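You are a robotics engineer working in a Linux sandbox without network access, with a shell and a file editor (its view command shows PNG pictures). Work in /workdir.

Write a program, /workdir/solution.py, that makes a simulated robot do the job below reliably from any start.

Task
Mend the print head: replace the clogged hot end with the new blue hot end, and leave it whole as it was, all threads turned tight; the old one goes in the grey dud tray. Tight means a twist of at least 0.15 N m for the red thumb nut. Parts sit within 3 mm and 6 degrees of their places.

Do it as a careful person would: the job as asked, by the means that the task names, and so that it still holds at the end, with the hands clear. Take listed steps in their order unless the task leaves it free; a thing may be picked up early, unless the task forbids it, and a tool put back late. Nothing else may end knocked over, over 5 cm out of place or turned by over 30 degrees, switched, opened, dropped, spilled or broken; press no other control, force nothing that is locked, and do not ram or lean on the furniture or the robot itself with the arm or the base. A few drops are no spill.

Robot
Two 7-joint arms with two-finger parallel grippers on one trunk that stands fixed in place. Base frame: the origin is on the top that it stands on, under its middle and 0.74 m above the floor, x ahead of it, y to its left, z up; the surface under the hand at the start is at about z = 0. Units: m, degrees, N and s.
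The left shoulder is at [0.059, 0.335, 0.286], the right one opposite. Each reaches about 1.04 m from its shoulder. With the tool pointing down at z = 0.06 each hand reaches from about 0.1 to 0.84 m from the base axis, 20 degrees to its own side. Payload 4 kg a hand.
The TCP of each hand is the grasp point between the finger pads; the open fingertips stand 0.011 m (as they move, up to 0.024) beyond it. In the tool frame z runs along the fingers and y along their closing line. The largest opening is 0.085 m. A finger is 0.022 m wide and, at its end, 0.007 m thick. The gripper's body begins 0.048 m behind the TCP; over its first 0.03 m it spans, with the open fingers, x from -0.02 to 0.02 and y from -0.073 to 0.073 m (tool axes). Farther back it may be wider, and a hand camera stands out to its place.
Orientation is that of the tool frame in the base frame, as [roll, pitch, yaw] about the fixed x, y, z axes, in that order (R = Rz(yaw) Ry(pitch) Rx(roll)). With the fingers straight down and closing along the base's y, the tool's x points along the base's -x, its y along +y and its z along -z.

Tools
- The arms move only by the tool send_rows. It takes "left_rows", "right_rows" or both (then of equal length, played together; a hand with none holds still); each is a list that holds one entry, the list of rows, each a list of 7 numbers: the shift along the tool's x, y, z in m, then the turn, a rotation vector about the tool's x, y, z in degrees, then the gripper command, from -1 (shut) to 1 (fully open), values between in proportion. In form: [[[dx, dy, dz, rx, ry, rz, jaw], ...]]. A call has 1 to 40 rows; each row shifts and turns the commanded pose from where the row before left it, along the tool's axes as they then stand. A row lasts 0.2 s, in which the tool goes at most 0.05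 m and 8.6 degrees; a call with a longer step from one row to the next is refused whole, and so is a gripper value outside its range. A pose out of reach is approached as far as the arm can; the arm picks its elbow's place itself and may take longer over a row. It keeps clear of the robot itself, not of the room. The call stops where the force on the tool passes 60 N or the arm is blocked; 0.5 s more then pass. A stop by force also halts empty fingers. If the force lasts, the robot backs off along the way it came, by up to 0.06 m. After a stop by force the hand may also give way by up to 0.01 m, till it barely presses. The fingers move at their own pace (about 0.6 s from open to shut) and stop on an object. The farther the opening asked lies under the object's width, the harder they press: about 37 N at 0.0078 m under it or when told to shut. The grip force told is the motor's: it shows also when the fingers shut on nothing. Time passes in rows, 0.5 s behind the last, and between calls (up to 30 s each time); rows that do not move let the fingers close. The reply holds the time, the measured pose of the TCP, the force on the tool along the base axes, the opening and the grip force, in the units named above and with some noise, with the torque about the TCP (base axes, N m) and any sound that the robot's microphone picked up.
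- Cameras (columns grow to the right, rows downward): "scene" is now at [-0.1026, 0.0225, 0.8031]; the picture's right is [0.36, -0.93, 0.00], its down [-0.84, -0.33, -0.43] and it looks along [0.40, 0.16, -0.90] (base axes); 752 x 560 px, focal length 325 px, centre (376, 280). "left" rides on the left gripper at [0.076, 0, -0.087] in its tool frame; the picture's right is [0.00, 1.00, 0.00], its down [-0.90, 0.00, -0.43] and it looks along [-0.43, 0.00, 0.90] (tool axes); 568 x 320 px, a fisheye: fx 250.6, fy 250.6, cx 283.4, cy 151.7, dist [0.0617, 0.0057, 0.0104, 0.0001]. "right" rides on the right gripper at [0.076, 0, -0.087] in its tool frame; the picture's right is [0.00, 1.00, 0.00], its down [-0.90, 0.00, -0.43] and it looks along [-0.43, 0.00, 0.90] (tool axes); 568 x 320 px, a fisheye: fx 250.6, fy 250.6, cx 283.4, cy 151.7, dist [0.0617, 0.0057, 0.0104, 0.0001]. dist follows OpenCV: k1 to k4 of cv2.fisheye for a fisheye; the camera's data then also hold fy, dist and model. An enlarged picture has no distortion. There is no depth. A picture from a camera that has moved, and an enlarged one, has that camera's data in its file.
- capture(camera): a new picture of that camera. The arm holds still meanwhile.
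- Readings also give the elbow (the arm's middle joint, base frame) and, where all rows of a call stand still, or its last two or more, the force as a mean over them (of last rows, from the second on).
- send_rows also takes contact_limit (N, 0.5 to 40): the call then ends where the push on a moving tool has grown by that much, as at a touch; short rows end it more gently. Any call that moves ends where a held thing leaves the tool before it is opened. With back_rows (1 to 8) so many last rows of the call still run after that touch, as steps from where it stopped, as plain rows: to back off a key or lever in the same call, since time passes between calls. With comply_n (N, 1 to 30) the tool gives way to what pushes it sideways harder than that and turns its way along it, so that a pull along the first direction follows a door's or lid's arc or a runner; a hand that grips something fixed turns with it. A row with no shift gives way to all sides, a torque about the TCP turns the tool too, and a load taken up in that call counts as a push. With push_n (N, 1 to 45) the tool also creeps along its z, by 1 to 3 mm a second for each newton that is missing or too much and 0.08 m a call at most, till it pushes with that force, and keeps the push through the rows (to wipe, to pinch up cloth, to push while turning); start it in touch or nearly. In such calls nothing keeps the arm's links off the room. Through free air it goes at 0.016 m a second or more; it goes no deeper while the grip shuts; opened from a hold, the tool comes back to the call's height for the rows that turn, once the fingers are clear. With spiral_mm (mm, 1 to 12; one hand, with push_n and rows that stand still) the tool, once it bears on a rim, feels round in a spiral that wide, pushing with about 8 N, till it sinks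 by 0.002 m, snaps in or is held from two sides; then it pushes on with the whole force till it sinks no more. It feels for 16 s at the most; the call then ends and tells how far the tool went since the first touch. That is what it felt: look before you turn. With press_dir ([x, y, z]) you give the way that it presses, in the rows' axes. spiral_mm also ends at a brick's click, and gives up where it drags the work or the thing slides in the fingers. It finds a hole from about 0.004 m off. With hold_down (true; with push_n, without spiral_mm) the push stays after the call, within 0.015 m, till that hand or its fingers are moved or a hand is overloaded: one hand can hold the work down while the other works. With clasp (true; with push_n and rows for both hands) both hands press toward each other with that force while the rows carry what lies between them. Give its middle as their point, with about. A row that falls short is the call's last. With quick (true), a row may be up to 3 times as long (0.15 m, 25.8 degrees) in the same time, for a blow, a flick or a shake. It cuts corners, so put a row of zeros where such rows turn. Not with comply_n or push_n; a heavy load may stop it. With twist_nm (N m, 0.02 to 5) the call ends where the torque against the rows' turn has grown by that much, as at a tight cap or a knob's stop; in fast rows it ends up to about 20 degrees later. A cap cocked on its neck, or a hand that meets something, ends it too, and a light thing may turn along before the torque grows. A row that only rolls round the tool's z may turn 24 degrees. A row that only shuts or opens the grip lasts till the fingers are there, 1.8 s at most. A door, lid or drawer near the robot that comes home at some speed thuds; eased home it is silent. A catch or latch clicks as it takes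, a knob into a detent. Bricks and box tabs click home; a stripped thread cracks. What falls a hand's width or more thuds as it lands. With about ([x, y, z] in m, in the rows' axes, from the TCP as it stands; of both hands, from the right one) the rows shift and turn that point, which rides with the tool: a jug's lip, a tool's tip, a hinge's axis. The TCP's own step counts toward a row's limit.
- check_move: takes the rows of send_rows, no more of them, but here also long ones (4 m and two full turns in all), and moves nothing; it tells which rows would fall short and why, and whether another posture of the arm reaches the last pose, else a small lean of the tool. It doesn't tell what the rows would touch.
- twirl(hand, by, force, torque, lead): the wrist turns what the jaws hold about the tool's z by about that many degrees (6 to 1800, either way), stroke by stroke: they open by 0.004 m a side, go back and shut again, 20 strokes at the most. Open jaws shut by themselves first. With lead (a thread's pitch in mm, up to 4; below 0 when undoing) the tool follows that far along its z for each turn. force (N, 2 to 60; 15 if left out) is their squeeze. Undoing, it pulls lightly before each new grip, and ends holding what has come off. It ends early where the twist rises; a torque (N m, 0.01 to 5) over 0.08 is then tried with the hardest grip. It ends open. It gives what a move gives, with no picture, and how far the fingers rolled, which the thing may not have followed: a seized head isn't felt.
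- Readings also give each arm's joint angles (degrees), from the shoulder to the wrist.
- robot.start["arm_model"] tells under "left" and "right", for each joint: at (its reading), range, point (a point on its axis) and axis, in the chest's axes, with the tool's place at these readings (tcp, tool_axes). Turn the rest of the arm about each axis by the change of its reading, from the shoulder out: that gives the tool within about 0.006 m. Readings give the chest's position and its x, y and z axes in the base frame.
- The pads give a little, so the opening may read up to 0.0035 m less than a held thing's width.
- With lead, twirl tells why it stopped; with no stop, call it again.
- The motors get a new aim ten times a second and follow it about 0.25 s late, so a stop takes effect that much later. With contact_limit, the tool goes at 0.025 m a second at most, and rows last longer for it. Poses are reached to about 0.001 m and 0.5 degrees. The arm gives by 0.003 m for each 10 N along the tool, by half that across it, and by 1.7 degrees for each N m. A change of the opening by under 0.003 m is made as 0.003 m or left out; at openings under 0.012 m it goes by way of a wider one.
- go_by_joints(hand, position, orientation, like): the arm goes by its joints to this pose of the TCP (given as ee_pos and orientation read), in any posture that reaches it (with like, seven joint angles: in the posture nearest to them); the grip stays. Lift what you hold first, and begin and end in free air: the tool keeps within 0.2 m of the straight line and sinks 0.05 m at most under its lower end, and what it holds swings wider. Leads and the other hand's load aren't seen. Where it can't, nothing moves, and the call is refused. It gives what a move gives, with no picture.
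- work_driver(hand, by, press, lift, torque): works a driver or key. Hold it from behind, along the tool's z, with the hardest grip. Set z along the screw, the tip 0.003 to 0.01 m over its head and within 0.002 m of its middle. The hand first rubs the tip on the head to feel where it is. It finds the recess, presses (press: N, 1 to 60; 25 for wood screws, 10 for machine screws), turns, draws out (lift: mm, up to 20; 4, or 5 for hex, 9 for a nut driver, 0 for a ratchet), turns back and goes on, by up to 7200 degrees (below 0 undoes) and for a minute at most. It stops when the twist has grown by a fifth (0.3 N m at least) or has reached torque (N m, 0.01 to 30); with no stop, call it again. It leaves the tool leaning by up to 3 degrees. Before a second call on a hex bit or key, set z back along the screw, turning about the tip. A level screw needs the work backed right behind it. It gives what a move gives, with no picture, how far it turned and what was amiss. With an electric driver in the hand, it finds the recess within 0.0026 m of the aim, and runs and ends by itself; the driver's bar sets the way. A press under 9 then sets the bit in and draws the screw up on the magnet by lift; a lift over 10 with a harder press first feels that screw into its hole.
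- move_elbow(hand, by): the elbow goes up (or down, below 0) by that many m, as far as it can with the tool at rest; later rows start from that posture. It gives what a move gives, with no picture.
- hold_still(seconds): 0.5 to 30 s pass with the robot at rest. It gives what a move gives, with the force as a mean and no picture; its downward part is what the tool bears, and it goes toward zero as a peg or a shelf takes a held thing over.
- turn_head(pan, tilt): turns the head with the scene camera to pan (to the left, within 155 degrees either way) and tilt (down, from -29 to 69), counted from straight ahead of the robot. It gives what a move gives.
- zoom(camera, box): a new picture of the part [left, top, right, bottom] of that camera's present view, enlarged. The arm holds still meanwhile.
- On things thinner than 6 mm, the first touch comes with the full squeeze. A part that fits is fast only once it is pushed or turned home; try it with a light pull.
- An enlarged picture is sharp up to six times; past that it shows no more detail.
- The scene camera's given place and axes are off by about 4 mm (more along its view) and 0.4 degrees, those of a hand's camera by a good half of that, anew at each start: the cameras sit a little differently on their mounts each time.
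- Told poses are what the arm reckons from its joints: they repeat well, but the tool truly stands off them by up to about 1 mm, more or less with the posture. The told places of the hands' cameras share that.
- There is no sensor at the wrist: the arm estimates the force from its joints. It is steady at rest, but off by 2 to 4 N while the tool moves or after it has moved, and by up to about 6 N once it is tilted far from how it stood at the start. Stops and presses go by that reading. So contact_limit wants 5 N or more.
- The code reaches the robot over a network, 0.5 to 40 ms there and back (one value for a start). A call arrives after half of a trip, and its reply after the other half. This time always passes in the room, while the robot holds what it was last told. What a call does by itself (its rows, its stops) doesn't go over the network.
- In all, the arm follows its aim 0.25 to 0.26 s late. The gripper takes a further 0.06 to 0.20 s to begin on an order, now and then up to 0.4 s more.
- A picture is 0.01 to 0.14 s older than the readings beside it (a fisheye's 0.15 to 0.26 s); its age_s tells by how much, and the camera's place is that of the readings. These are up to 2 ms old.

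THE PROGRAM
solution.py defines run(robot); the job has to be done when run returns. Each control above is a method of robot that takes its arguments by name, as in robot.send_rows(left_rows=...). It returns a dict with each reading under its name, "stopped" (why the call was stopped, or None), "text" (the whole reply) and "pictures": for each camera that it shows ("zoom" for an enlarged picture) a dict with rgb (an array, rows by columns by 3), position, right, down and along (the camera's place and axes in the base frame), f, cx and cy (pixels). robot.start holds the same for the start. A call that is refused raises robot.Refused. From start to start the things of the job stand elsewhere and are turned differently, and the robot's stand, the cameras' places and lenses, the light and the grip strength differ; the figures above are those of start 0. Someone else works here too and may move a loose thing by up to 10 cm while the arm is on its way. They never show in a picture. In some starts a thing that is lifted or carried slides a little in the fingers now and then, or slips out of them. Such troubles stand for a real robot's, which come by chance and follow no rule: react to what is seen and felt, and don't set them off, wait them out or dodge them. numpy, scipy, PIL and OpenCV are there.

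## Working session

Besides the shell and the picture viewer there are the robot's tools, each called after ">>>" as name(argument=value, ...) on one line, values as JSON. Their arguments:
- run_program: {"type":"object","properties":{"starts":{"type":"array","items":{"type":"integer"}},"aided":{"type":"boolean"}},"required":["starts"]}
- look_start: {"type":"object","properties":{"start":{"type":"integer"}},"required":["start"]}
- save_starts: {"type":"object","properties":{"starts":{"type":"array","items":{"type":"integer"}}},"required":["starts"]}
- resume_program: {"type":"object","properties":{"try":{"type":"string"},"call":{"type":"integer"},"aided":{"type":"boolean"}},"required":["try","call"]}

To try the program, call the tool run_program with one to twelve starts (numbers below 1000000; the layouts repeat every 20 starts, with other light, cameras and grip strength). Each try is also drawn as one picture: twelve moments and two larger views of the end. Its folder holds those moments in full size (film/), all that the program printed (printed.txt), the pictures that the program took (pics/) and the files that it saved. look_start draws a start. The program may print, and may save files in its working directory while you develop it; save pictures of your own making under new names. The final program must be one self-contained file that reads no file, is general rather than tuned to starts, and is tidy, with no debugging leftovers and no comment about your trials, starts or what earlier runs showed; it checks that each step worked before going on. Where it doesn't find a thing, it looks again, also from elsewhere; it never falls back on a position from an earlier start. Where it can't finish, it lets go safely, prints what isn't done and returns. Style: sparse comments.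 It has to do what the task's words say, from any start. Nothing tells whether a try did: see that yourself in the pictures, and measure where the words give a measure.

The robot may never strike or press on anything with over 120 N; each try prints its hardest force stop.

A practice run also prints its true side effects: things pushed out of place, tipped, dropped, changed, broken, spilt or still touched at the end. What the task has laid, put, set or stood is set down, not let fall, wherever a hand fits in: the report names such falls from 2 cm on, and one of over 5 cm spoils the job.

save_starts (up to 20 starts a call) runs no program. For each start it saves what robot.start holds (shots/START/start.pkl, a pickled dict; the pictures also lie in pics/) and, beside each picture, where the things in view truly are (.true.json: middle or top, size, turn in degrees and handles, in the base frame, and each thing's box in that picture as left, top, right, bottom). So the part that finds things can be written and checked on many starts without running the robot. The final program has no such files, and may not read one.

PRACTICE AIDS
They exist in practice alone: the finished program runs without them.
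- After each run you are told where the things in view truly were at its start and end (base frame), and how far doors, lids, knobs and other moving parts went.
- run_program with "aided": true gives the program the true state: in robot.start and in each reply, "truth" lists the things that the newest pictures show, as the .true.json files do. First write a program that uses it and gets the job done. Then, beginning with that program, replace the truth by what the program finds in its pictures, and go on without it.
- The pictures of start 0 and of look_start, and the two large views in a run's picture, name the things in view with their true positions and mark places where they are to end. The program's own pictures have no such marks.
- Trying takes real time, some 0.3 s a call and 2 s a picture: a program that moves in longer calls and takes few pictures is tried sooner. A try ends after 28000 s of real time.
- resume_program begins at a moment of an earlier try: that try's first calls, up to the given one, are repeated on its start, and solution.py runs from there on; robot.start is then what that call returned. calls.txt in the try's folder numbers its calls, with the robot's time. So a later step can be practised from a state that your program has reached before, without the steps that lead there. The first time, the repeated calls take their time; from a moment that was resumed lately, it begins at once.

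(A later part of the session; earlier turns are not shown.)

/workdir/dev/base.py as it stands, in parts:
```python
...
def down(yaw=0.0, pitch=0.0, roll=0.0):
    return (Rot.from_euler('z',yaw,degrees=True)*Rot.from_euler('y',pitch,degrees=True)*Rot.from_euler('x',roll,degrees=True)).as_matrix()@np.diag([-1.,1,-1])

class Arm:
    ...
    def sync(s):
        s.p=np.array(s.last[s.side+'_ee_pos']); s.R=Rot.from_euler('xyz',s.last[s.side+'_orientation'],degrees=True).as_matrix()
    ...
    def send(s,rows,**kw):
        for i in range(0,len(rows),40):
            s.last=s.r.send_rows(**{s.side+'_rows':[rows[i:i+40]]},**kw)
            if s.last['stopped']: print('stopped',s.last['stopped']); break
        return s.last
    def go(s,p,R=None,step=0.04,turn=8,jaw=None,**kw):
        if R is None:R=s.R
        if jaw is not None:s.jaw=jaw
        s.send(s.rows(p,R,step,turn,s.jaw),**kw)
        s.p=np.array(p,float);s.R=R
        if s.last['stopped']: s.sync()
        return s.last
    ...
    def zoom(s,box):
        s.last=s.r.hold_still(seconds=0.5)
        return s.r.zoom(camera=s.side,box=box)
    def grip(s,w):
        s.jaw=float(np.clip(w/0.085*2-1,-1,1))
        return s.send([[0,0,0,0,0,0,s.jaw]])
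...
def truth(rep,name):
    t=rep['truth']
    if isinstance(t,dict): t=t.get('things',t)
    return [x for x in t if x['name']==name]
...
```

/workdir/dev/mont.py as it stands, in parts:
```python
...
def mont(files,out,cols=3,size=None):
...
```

>>> run_program(starts=[7,3,5,11,16,8], aided=true)

```text
start 7: the program ran to its end; ended at 36 s after 24 calls; force stops 0; side effects: none; picture: runs/012_start7/film.png
truly, at the start (base frame, m): new blue hot end middle [0.504, -0.19, 0.011], turned -72.0 degrees; orange fan shroud middle [0.319, -0.02, 0.054], turned -90.0 degrees; red thumb nut middle [0.33, 0.02, 0.065], turned -90.0 degrees; red thumb nut middle [0.33, -0.06, 0.065], turned -90.0 degrees; clogged hot end middle [0.326, -0.02, 0.041], turned -90.0 degrees; dud tray top [0.385, 0.155, 0.014], turned -90.0 degrees; grey dud tray middle [0.385, 0.155, 0.023], turned -90.0 degrees; print head carriage middle [0.346, -0.02, 0.044], turned -90.0 degrees; print head board middle [0.35, -0.02, 0.015], turned -90.0 degrees; print head leaflet middle [0.617, 0.004, 0.133], turned -90.0 degrees
truly, at the end (base frame, m): new blue hot end middle [0.504, -0.19, 0.011], turned -72.0 degrees; orange fan shroud middle [0.319, -0.02, 0.054], turned -90.0 degrees; red thumb nut middle [0.33, 0.02, 0.065], turned -90.0 degrees; red thumb nut middle [0.33, -0.06, 0.065], turned -90.0 degrees; clogged hot end middle [0.326, -0.02, 0.041], turned -90.0 degrees; dud tray top [0.385, 0.155, 0.014], turned -90.0 degrees; print head carriage middle [0.346, -0.02, 0.044], turned -90.0 degrees; print head board middle [0.35, -0.02, 0.015], turned -90.0 degrees; grey dud tray middle [0.385, 0.155, 0.023], turned -90.0 degrees; print head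 leaflet middle [0.617, 0.004, 0.133], turned -90.0 degrees
start t 0.0 [0.504, -0.19, 0.011] -72.0 90 rel [ 0.0762 -0.0211 -0.3577] w 0.0853 0.2 
over t 7.1 [0.504, -0.19, 0.011] -72.0 90 rel [ 0.054  -0.1502 -0.3486] w 0.0853 0.0 
cal t 21.8 [0.504, -0.19, 0.011] -72.0 90 rel [ 0.1296 -0.1697 -0.1342] w 0.0853 0.1 
hover t 25.1 [0.504, -0.19, 0.011] -72.0 90 rel [ 0.0298 -0.0008 -0.1195] w 0.0853 0.1 
real 52.168701171875 22:59:05

start 3: the program ran to its end; ended at 39 s after 28 calls; force stops 0; side effects: ph new is still touched; picture: runs/012_start3/film.png
truly, at the start (base frame, m): new blue hot end middle [0.365, -0.226, 0.021], turned 47.0 degrees; orange fan shroud middle [0.319, -0.02, 0.054], turned -90.0 degrees; red thumb nut middle [0.33, 0.02, 0.065], turned -90.0 degrees; red thumb nut middle [0.33, -0.06, 0.065], turned -90.0 degrees; clogged hot end middle [0.326, -0.02, 0.041], turned -90.0 degrees; dud tray top [0.35, 0.111, 0.014], turned -30.0 degrees; print head leaflet middle [0.609, -0.068, 0.133], turned -91.0 degrees; grey dud tray middle [0.35, 0.111, 0.023], turned -30.0 degrees; print head carriage middle [0.346, -0.02, 0.044], turned -90.0 degrees; print head board middle [0.35, -0.02, 0.015], turned -90.0 degrees
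truly, at the end (base frame, m): new blue hot end middle [0.273, -0.215, 0.053], turned 47.0 degrees; orange fan shroud middle [0.319, -0.02, 0.054], turned -90.0 degrees; red thumb nut middle [0.33, 0.02, 0.065], turned -90.0 degrees; red thumb nut middle [0.33, -0.06, 0.065], turned -90.0 degrees; clogged hot end middle [0.326, -0.02, 0.041], turned -90.0 degrees; dud tray top [0.35, 0.111, 0.014], turned -30.0 degrees; print head carriage middle [0.346, -0.02, 0.044], turned -90.0 degrees; print head board middle [0.35, -0.02, 0.015], turned -90.0 degrees; grey dud tray middle [0.35, 0.111, 0.023], turned -30.0 degrees; print head leaflet middle [0.609, -0.068, 0.133], turned -91.0 degrees; orange club t-shirt middle [0.315, -0.634, 0.033], its own corners (two of the hem, then the upper outer ends) [[0.249, -0.637, 0.002], [0.305, -0.639, 0.001], [0.343, -0.733, 0.001], [0.257, -0.556, 0.006]], the middle of its top edge [0.397, -0.64, 0.002], 20% lying open
start t 0.0 [0.365, -0.226, 0.021] 47.0 0 rel [-0.1323 -0.0059 -0.2638] w 0.0853 0.0 
over t 5.9 [0.365, -0.226, 0.021] 47.0 0 rel [-0.0846 -0.1861 -0.3386] w 0.0853 0.1 
cal t 20.8 [0.365, -0.226, 0.021] 47.0 0 rel [-0.0101 -0.2055 -0.1237] w 0.0853 0.1 
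hover t 28.4 [0.365, -0.226, 0.021] 47.0 0 rel [-0.006   0.0058 -0.0794] w 0.0431 0.2 
down t 29.8 [0.365, -0.226, 0.021] 47.0 0 rel [-0.0063  0.0063 -0.022 ] w 0.0431 0.1 
grip t 30.9 [0.364, -0.226, 0.021] 47.0 0 rel [-0.0073  0.0062 -0.0221] w 0.022 27.8 
lift t 32.0 [0.364, -0.226, 0.054] 47.0 0 rel [-0.0067  0.006  -0.0218] w 0.022 27.8 
carry t 34.6 [0.274, -0.215, 0.053] 47.0 0 rel [-0.0065  0.0057 -0.0222] w 0.022 27.6 
carry t 36.4 [0.373, -0.164, 0.053] 47.0 0 rel [-0.007   0.0059 -0.0221] w 0.022 27.8 
carry t 38.1 [0.273, -0.215, 0.053] 47.0 0 rel [-0.0066  0.006  -0.0223] w 0.022 28.1 
end t 39.1 [0.273, -0.214, 0.053] 47.0 0 rel [-0.0069  0.0067 -0.0223] w 0.022 27.5 
real 61.905513525009155 22:59:53

start 5: the program ran to its end; ended at 37 s after 28 calls; force stops 0; side effects: none; picture: runs/012_start5/film.png
truly, at the start (base frame, m): new blue hot end middle [0.295, -0.218, 0.021], turned -179.0 degrees; orange fan shroud middle [0.269, -0.07, 0.054], turned -90.0 degrees; red thumb nut middle [0.28, -0.03, 0.065], turned -90.0 degrees; red thumb nut middle [0.28, -0.11, 0.065], turned -90.0 degrees; clogged hot end middle [0.276, -0.07, 0.041], turned -90.0 degrees; dud tray top [0.335, 0.105, 0.014], turned -90.0 degrees; print head leaflet middle [0.568, -0.051, 0.133], turned -92.0 degrees; grey dud tray middle [0.335, 0.105, 0.023], turned -90.0 degrees; print head carriage middle [0.296, -0.07, 0.044], turned -90.0 degrees; print head board middle [0.3, -0.07, 0.015], turned -90.0 degrees
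truly, at the end (base frame, m): new blue hot end middle [0.295, -0.218, 0.021], turned -179.0 degrees; orange fan shroud middle [0.269, -0.07, 0.054], turned -90.0 degrees; red thumb nut middle [0.28, -0.03, 0.065], turned -90.0 degrees; red thumb nut middle [0.28, -0.11, 0.065], turned -90.0 degrees; clogged hot end middle [0.276, -0.07, 0.041], turned -90.0 degrees; dud tray top [0.335, 0.105, 0.014], turned -90.0 degrees; print head carriage middle [0.296, -0.07, 0.044], turned -90.0 degrees; print head board middle [0.3, -0.07, 0.015], turned -90.0 degrees; print head leaflet middle [0.568, -0.051, 0.133], turned -92.0 degrees; grey dud tray middle [0.335, 0.105, 0.023], turned -90.0 degrees; orange club t-shirt middle [0.265, -0.684, 0.033], its own corners (two of the hem, then the upper outer ends) [[0.199, -0.687, 0.002], [0.256, -0.689, 0.001], [0.293, -0.783, 0.001], [0.208, -0.606, 0.006]], the middle of its top edge [0.347, -0.69, 0.002], 20% lying open
start t 0.0 [0.295, -0.218, 0.021] -179.0 0 rel [-0.0566  0.0787 -0.3478] w 0.0851 0.2 
over t 7.0 [0.295, -0.218, 0.021] -179.0 0 rel [-0.1054 -0.1276 -0.3389] w 0.0851 0.0 
cal t 21.9 [0.295, -0.218, 0.021] -179.0 0 rel [-0.0365 -0.1695 -0.1412] w 0.0851 0.0 
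hover t 26.3 [0.295, -0.218, 0.021] -179.0 0 rel [-0.0409 -0.0261 -0.0955] w 0.0423 0.0 
down t 27.6 [0.295, -0.218, 0.021] -179.0 0 rel [-0.0403 -0.0268 -0.0382] w 0.0423 0.0 
grip t 28.8 [0.295, -0.218, 0.021] -179.0 0 rel [-0.0404 -0.0268 -0.0381] w 0.0 31.6 
lift t 29.9 [0.295, -0.218, 0.021] -179.0 0 rel [-0.0406 -0.0268 -0.0706] w 0.0 31.4 
carry t 32.4 [0.295, -0.218, 0.021] -179.0 0 rel [ 0.0084  0.0475 -0.0701] w 0.0 31.7 
carry t 34.1 [0.295, -0.218, 0.021] -179.0 0 rel [-0.0774 -0.0253 -0.0702] w 0.0 31.8 
carry t 35.8 [0.295, -0.218, 0.021] -179.0 0 rel [ 0.0084  0.0475 -0.0695] w 0.0 31.4 
end t 36.8 [0.295, -0.218, 0.021] -179.0 0 rel [ 0.0081  0.0471 -0.0695] w 0.0 31.5 
real 54.07006287574768 22:59:06

start 11: the program ran to its end; ended at 38 s after 28 calls; force stops 0; side effects: none; picture: runs/012_start11/film.png
truly, at the start (base frame, m): new blue hot end middle [0.391, -0.229, 0.021], turned 124.0 degrees; orange fan shroud middle [0.269, -0.02, 0.054], turned -90.0 degrees; red thumb nut middle [0.28, 0.02, 0.065], turned -90.0 degrees; red thumb nut middle [0.28, -0.06, 0.065], turned -90.0 degrees; clogged hot end middle [0.276, -0.02, 0.041], turned -90.0 degrees; dud tray top [0.335, 0.155, 0.014], turned -90.0 degrees; print head carriage middle [0.296, -0.02, 0.044], turned -90.0 degrees; grey dud tray middle [0.335, 0.155, 0.023], turned -90.0 degrees; print head leaflet middle [0.563, 0.007, 0.133], turned -88.0 degrees; print head board middle [0.3, -0.02, 0.015], turned -90.0 degrees
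truly, at the end (base frame, m): new blue hot end middle [0.342, -0.217, 0.021], turned 132.0 degrees; orange fan shroud middle [0.269, -0.02, 0.054], turned -90.0 degrees; red thumb nut middle [0.28, 0.02, 0.065], turned -90.0 degrees; red thumb nut middle [0.28, -0.06, 0.065], turned -90.0 degrees; clogged hot end middle [0.276, -0.02, 0.041], turned -90.0 degrees; dud tray top [0.335, 0.155, 0.014], turned -90.0 degrees; print head carriage middle [0.296, -0.02, 0.044], turned -90.0 degrees; print head board middle [0.3, -0.02, 0.015], turned -90.0 degrees; print head leaflet middle [0.563, 0.007, 0.133], turned -88.0 degrees; grey dud tray middle [0.335, 0.155, 0.023], turned -90.0 degrees; orange club t-shirt middle [0.265, -0.634, 0.033], its own corners (two of the hem, then the upper outer ends) [[0.199, -0.637, 0.002], [0.255, -0.639, 0.001], [0.293, -0.733, 0.001], [0.207, -0.556, 0.006]], the middle of its top edge [0.347, -0.64, 0.002], 20% lying open
start t 0.0 [0.391, -0.229, 0.021] 124.0 0 rel [-0.0695  0.0596 -0.3038] w 0.0851 0.1 
over t 8.1 [0.391, -0.229, 0.021] 124.0 0 rel [-0.0093 -0.189  -0.3387] w 0.0851 0.0 
cal t 22.9 [0.391, -0.229, 0.021] 124.0 0 rel [ 0.066  -0.2087 -0.1244] w 0.0851 0.1 
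hover t 27.4 [0.391, -0.229, 0.021] 124.0 0 rel [-0.007  -0.0049 -0.0788] w 0.0425 0.0 
down t 28.7 [0.391, -0.229, 0.021] 124.0 0 rel [-0.0066 -0.0045 -0.0216] w 0.0425 0.1 
grip t 30.3 [0.391, -0.229, 0.021] 124.0 0 rel [-0.0067 -0.0045 -0.0218] w 0.022 32.1 
lift t 31.5 [0.391, -0.229, 0.053] 124.0 0 rel [-0.0071 -0.0048 -0.0223] w 0.022 31.8 
stopped stopped in row 6 (right hand): the held thing left the tool; the commanded pose is now the measured one
carry t 34.0 [0.342, -0.217, 0.021] 132.0 0 rel [ 0.0373  0.0055 -0.0537] w 0.0 25.6  stopped in row 6 (right hand): the held thing left the tool; the commanded pose is now the measured one
carry t 35.1 [0.342, -0.217, 0.021] 132.0 0 rel [ 0.0117 -0.047  -0.0536] w 0.0 25.7 
carry t 36.9 [0.342, -0.217, 0.021] 132.0 0 rel [ 0.103  -0.0016 -0.0548] w 0.0 26.1 right hand out of reach, approached as far as the arm can: row 6 (row 6: joint 4 at its end (1 is at the shoulder); short by 0.01 m and 0.0 degrees) 
end t 38.0 [0.342, -0.217, 0.021] 132.0 0 rel [ 0.1029 -0.0017 -0.0548] w 0.0 26.1 
real 59.63480854034424 22:59:12

start 16: the program ran to its end; ended at 35 s after 28 calls; force stops 0; side effects: ph new is still touched; picture: runs/012_start16/film.png
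truly, at the start (base frame, m): new blue hot end middle [0.383, -0.051, 0.021], turned -77.0 degrees; orange fan shroud middle [0.319, 0.08, 0.054], turned -90.0 degrees; red thumb nut middle [0.33, 0.12, 0.065], turned -90.0 degrees; red thumb nut middle [0.33, 0.04, 0.065], turned -90.0 degrees; clogged hot end middle [0.326, 0.08, 0.041], turned -90.0 degrees; dud tray top [0.385, 0.255, 0.014], turned -90.0 degrees; print head carriage middle [0.346, 0.08, 0.044], turned -90.0 degrees; print head leaflet middle [0.616, 0.161, 0.133], turned -92.0 degrees; grey dud tray middle [0.385, 0.255, 0.023], turned -90.0 degrees; print head board middle [0.35, 0.08, 0.015], turned -90.0 degrees; folded cleaning cloth middle [0.94, 0.41, 0.13], turned 180.0 degrees
truly, at the end (base frame, m): new blue hot end middle [0.288, -0.118, 0.053], turned -77.0 degrees; orange fan shroud middle [0.319, 0.08, 0.054], turned -90.0 degrees; red thumb nut middle [0.33, 0.12, 0.065], turned -90.0 degrees; red thumb nut middle [0.33, 0.04, 0.065], turned -90.0 degrees; clogged hot end middle [0.326, 0.08, 0.041], turned -90.0 degrees; dud tray top [0.385, 0.255, 0.014], turned -90.0 degrees; print head carriage middle [0.346, 0.08, 0.044], turned -90.0 degrees; print head board middle [0.35, 0.08, 0.015], turned -90.0 degrees; grey dud tray middle [0.385, 0.255, 0.023], turned -90.0 degrees; orange club t-shirt middle [0.315, -0.534, 0.033], its own corners (two of the hem, then the upper outer ends) [[0.249, -0.537, 0.002], [0.305, -0.539, 0.001], [0.343, -0.633, 0.001], [0.257, -0.456, 0.006]], the middle of its top edge [0.397, -0.54, 0.002], 20% lying open; print head leaflet middle [0.616, 0.161, 0.133], turned -92.0 degrees
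start t 0.0 [0.383, -0.051, 0.021] -77.0 0 rel [ 0.0151  0.0277 -0.3054] w 0.0852 0.0 
over t 4.3 [0.383, -0.051, 0.021] -77.0 0 rel [-0.0668 -0.1107 -0.3391] w 0.0852 0.0 
cal t 19.6 [0.383, -0.051, 0.021] -77.0 0 rel [ 0.0079 -0.1312 -0.1245] w 0.0852 0.1 
hover t 23.2 [0.383, -0.051, 0.021] -77.0 0 rel [ 0.0085  0.002  -0.0792] w 0.0424 0.1 
down t 24.6 [0.383, -0.051, 0.021] -77.0 0 rel [ 0.0082  0.0019 -0.0219] w 0.0424 0.0 
grip t 26.3 [0.383, -0.051, 0.021] -77.0 0 rel [ 0.0083  0.002  -0.022 ] w 0.022 35.0 
lift t 27.4 [0.383, -0.051, 0.053] -77.0 0 rel [ 0.0081  0.0021 -0.0225] w 0.022 34.9 
carry t 30.2 [0.288, -0.118, 0.054] -77.0 0 rel [ 0.0081  0.0018 -0.0219] w 0.022 35.4 
carry t 32.0 [0.388, -0.069, 0.052] -77.0 0 rel [ 0.0084  0.0015 -0.0225] w 0.022 34.4 
carry t 33.7 [0.288, -0.118, 0.053] -77.0 0 rel [ 0.0084  0.0024 -0.0227] w 0.022 34.6 
end t 34.8 [0.288, -0.118, 0.053] -77.0 0 rel [ 0.0082  0.0022 -0.0223] w 0.022 35.1 
real 55.148706674575806 22:59:47

start 8: the program ran to its end; ended at 40 s after 28 calls; force stops 0; side effects: ph new is still touched; picture: runs/012_start8/film.png
truly, at the start (base frame, m): new blue hot end middle [0.46, -0.193, 0.021], turned -22.0 degrees; orange fan shroud middle [0.319, -0.12, 0.054], turned -90.0 degrees; red thumb nut middle [0.33, -0.08, 0.065], turned -90.0 degrees; red thumb nut middle [0.33, -0.16, 0.065], turned -90.0 degrees; clogged hot end middle [0.326, -0.12, 0.041], turned -90.0 degrees; dud tray top [0.385, 0.055, 0.014], turned -90.0 degrees; print head leaflet middle [0.618, -0.137, 0.133], turned -92.0 degrees; grey dud tray middle [0.385, 0.055, 0.023], turned -90.0 degrees; print head carriage middle [0.346, -0.12, 0.044], turned -90.0 degrees; print head board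 middle [0.35, -0.12, 0.015], turned -90.0 degrees
truly, at the end (base frame, m): new blue hot end middle [0.293, -0.309, 0.053], turned -22.0 degrees; orange fan shroud middle [0.319, -0.12, 0.054], turned -90.0 degrees; red thumb nut middle [0.33, -0.08, 0.065], turned -90.0 degrees; red thumb nut middle [0.33, -0.16, 0.065], turned -90.0 degrees; clogged hot end middle [0.326, -0.12, 0.041], turned -90.0 degrees; dud tray top [0.385, 0.055, 0.014], turned -90.0 degrees; print head carriage middle [0.346, -0.12, 0.044], turned -90.0 degrees; print head board middle [0.35, -0.12, 0.015], turned -90.0 degrees; print head leaflet middle [0.618, -0.137, 0.133], turned -92.0 degrees; grey dud tray middle [0.385, 0.055, 0.023], turned -90.0 degrees; orange club t-shirt middle [0.315, -0.734, 0.033], its own corners (two of the hem, then the upper outer ends) [[0.249, -0.737, 0.002], [0.306, -0.739, 0.001], [0.343, -0.833, 0.001], [0.258, -0.656, 0.006]], the middle of its top edge [0.397, -0.74, 0.002], 20% lying open
start t 0.0 [0.46, -0.193, 0.021] -22.0 0 rel [ 0.1095  0.1043 -0.3312] w 0.0853 0.1 
over t 7.8 [0.46, -0.193, 0.021] -22.0 0 rel [ 0.0101 -0.0527 -0.3402] w 0.0853 0.1 
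cal t 23.4 [0.46, -0.193, 0.021] -22.0 0 rel [ 0.0849 -0.0727 -0.1248] w 0.0853 0.0 
hover t 27.4 [0.46, -0.193, 0.021] -22.0 0 rel [ 0.0025  0.0077 -0.0794] w 0.0432 0.0 
down t 28.7 [0.46, -0.193, 0.021] -22.0 0 rel [ 0.0032  0.0072 -0.022 ] w 0.0432 0.0 
grip t 29.8 [0.46, -0.194, 0.021] -22.0 0 rel [ 0.0031  0.0063 -0.0222] w 0.022 36.4 
lift t 30.9 [0.46, -0.194, 0.054] -22.0 0 rel [ 0.0027  0.0067 -0.0217] w 0.022 36.6 
carry t 35.2 [0.292, -0.308, 0.053] -22.0 0 rel [ 0.0027  0.0066 -0.022 ] w 0.022 37.4 right hand out of reach, approached as far as the arm can: row 11 (row 11: joint 4 at its end (1 is at the shoulder); short by 0.01 m and 0.0 degrees)
carry t 36.9 [0.392, -0.258, 0.052] -22.0 0 rel [ 0.0028  0.0067 -0.0227] w 0.022 36.7 
carry t 38.7 [0.292, -0.309, 0.053] -22.0 0 rel [ 0.0026  0.0064 -0.0222] w 0.022 36.9 
end t 39.7 [0.293, -0.309, 0.053] -22.0 0 rel [ 0.0032  0.0062 -0.0224] w 0.022 36.8 
real 60.843175411224365 22:59:13
```

```bash
cd /workdir
python3 - <<'E'
import pickle,cv2,sys
sys.path.insert(0,'dev');from mont import mont
D={s:pickle.load(open(f'runs/012_start{s}/data.pkl','rb')) for s in (7,3,5,11,16,8)}
b=lambda p:cv2.cvtColor(p['rgb'],cv2.COLOR_RGB2BGR)
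mont([b(p) for p in D[7][-3:]]+[b(D[3][0]),b(D[5][0]),b(D[11][2]),b(D[3][1]),b(D[8][3]),b(D[16][-1]),b(D[5][1])],'/tmp/m.png',5,400)
for s in D: print(s,[(p['tag'],p['ee']) for p in D[s] if p['tag']=='cal'])
E
```

```text
7 [('cal', [0.2846, -0.0207, 0.1449]), ('cal', [0.3301, -0.0654, 0.1448]), ('cal', [0.3744, -0.0203, 0.1452])]
3 [('cal', [0.2848, -0.0205, 0.1448]), ('cal', [0.33, -0.0651, 0.1455]), ('cal', [0.3751, -0.0205, 0.1447])]
5 [('cal', [0.2435, -0.0703, 0.1616]), ('cal', [0.2979, -0.1027, 0.1618]), ('cal', [0.3315, -0.0485, 0.1622])]
11 [('cal', [0.2351, -0.0201, 0.1446]), ('cal', [0.2804, -0.0649, 0.1453]), ('cal', [0.325, -0.0203, 0.1454])]
16 [('cal', [0.2855, 0.0797, 0.1453]), ('cal', [0.3301, 0.0348, 0.1453]), ('cal', [0.3751, 0.0802, 0.1455])]
8 [('cal', [0.2858, -0.1198, 0.1462]), ('cal', [0.3303, -0.165, 0.1456]), ('cal', [0.3751, -0.1203, 0.1458])]
```

View /tmp/m.png

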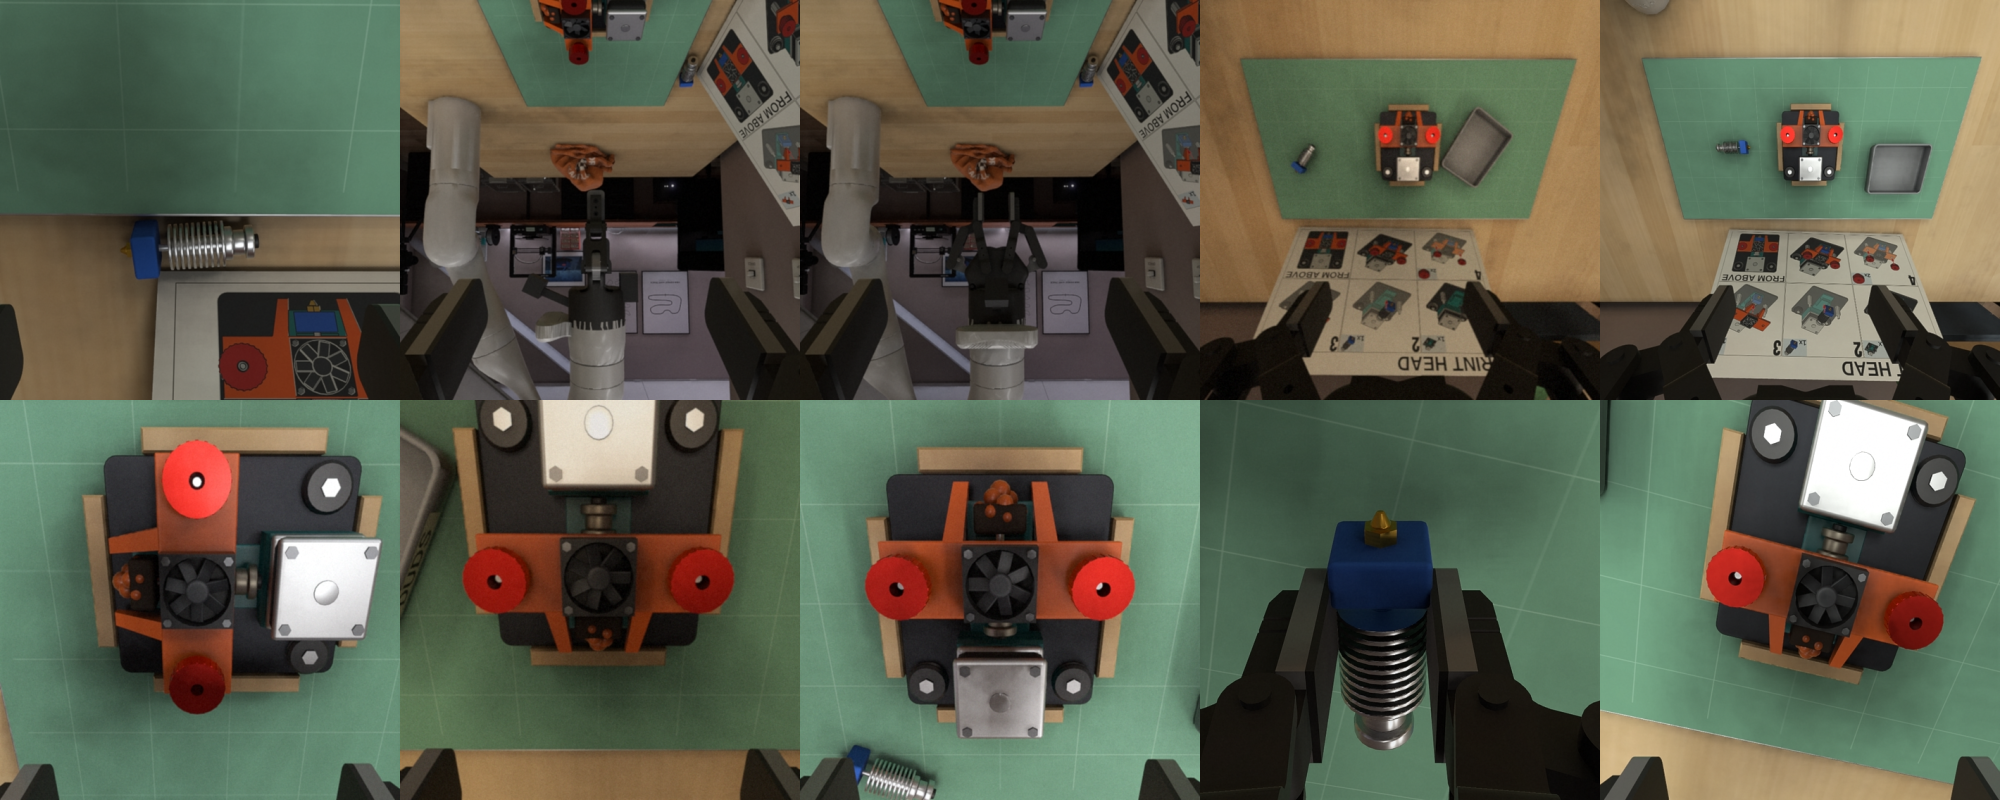

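```bash
cd /workdir; python3 - <<'E'
import pickle,cv2,sys,numpy as np
from scipy.spatial.transform import Rotation as Rot
sys.path.insert(0,'dev');from mont import mont
D=pickle.load(open(f'runs/012_start7/data.pkl','rb'))
out=[]
for p,ax in ((D[-2],0),(D[-1],1)):
    R=Rot.from_euler('xyz',p['ori'],degrees=True).as_matrix()
    a,z=np.meshgrid(np.arange(-130,130,0.5),np.arange(-230,40,0.5))
    P=np.array(p['ee'])+(a[...,None]*R[:,ax]+z[...,None]*R[:,2])/1000
    q=(P-p['position'])@np.array([p['right'],p['down'],p['along']]).T
    im=cv2.remap(p['rgb'][...,::-1],(p['cx']+p['f']*q[...,0]/q[...,2]).astype('f4'),(p['cy']+p['f']*q[...,1]/q[...,2]).astype('f4'),cv2.INTER_CUBIC)
    im=(255*(im/255.)**0.55).astype('u1').copy()
    for k in range(-120,130,20):
        cv2.line(im,(2*(k+130),0),(2*(k+130),12),(0,255,255));cv2.putText(im,str(k),(2*(k+130)-10,24),0,0.35,(0,255,255))
        for j in range(-220,40,20): cv2.circle(im,(2*(k+130),2*(j+230)),1,(0,255,255),-1)
    for j in range(-200,40,20): cv2.putText(im,str(j),(0,2*(j+230)),0,0.35,(0,255,255))
    out.append(im)
mont(out,'/tmp/m.png',2)
E
cat > dev/e11.py <<'E'
def run(robot):
    L=Arm(robot,'left');R=Arm(robot,'right')
    def he(tag=None):
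        t=truth(R.last,'new blue hot end');l=R.last
        if t:
            t=t[0];rel=R.R.T@(np.array(t['centre'])-l['right_ee_pos'])
            if tag:print(tag,l['clock'],t['centre'],t['yaw'],t['tilt'],(rel*1000).round(0),l['right_gripper_width'])
            return t,rel
    H=np.mean([t['centre'] for t in truth(robot.start,'red thumb nut')],0)[:2]
    L.go([0.36,0.50,0.36],down())
    R.go([0.42,H[1]-0.15,0.3],down())
    R.last=robot.capture(camera='right');R.last=robot.hold_still(seconds=0.5)
    for k in range(5):
        t,_=he()
        g=(t['yaw']+90+150)%180-150
        h=np.radians(t['yaw']+90);c=np.array(t['centre'][:2])-0.008*np.array([np.cos(h),np.sin(h)])
        R.sync();R.go([*c,0.10],down(g),jaw=0.0);R.sync();R.go([*c,0.043],down(g),step=0.015)
        t2,_=he()
        if np.linalg.norm(np.subtract(t2['centre'],t['centre']))>0.002: print('MOVED',t['centre'],t['yaw']);he('to');R.go([*c,0.1]);continue
        R.grip(0);_,r0=he();y0=t['yaw']
        for p in ([*c,0.08],[0.36,H[1]-0.2,0.08],[0.42,H[1]-0.15,0.08],[0.35,H[1]-0.15,0.08],[0.38,H[1]-0.18,0.08]):
            R.go(p,step=0.02)
            t,r=he()
            if np.linalg.norm(r-r0)>0.0017 or t['tilt']%90>1 or abs(t['yaw']-y0)>1:
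                he(f'{k} changed');r0=r;y0=t['yaw']
            if R.last['right_gripper_width']<0.01:break
        else:
            R.go([0.38,H[1]-0.18,0.045],step=0.01,contact_limit=6)
        R.grip(0.043);R.sync();R.go(R.p+[0,0,0.06])
E
sed -i "s/print('stopped',s.last\['stopped'\])/print('stopped',s.last['stopped'][11:70])/" dev/base.py
cat dev/base.py dev/e11.py > solution.py
```

```text
(no output)
```

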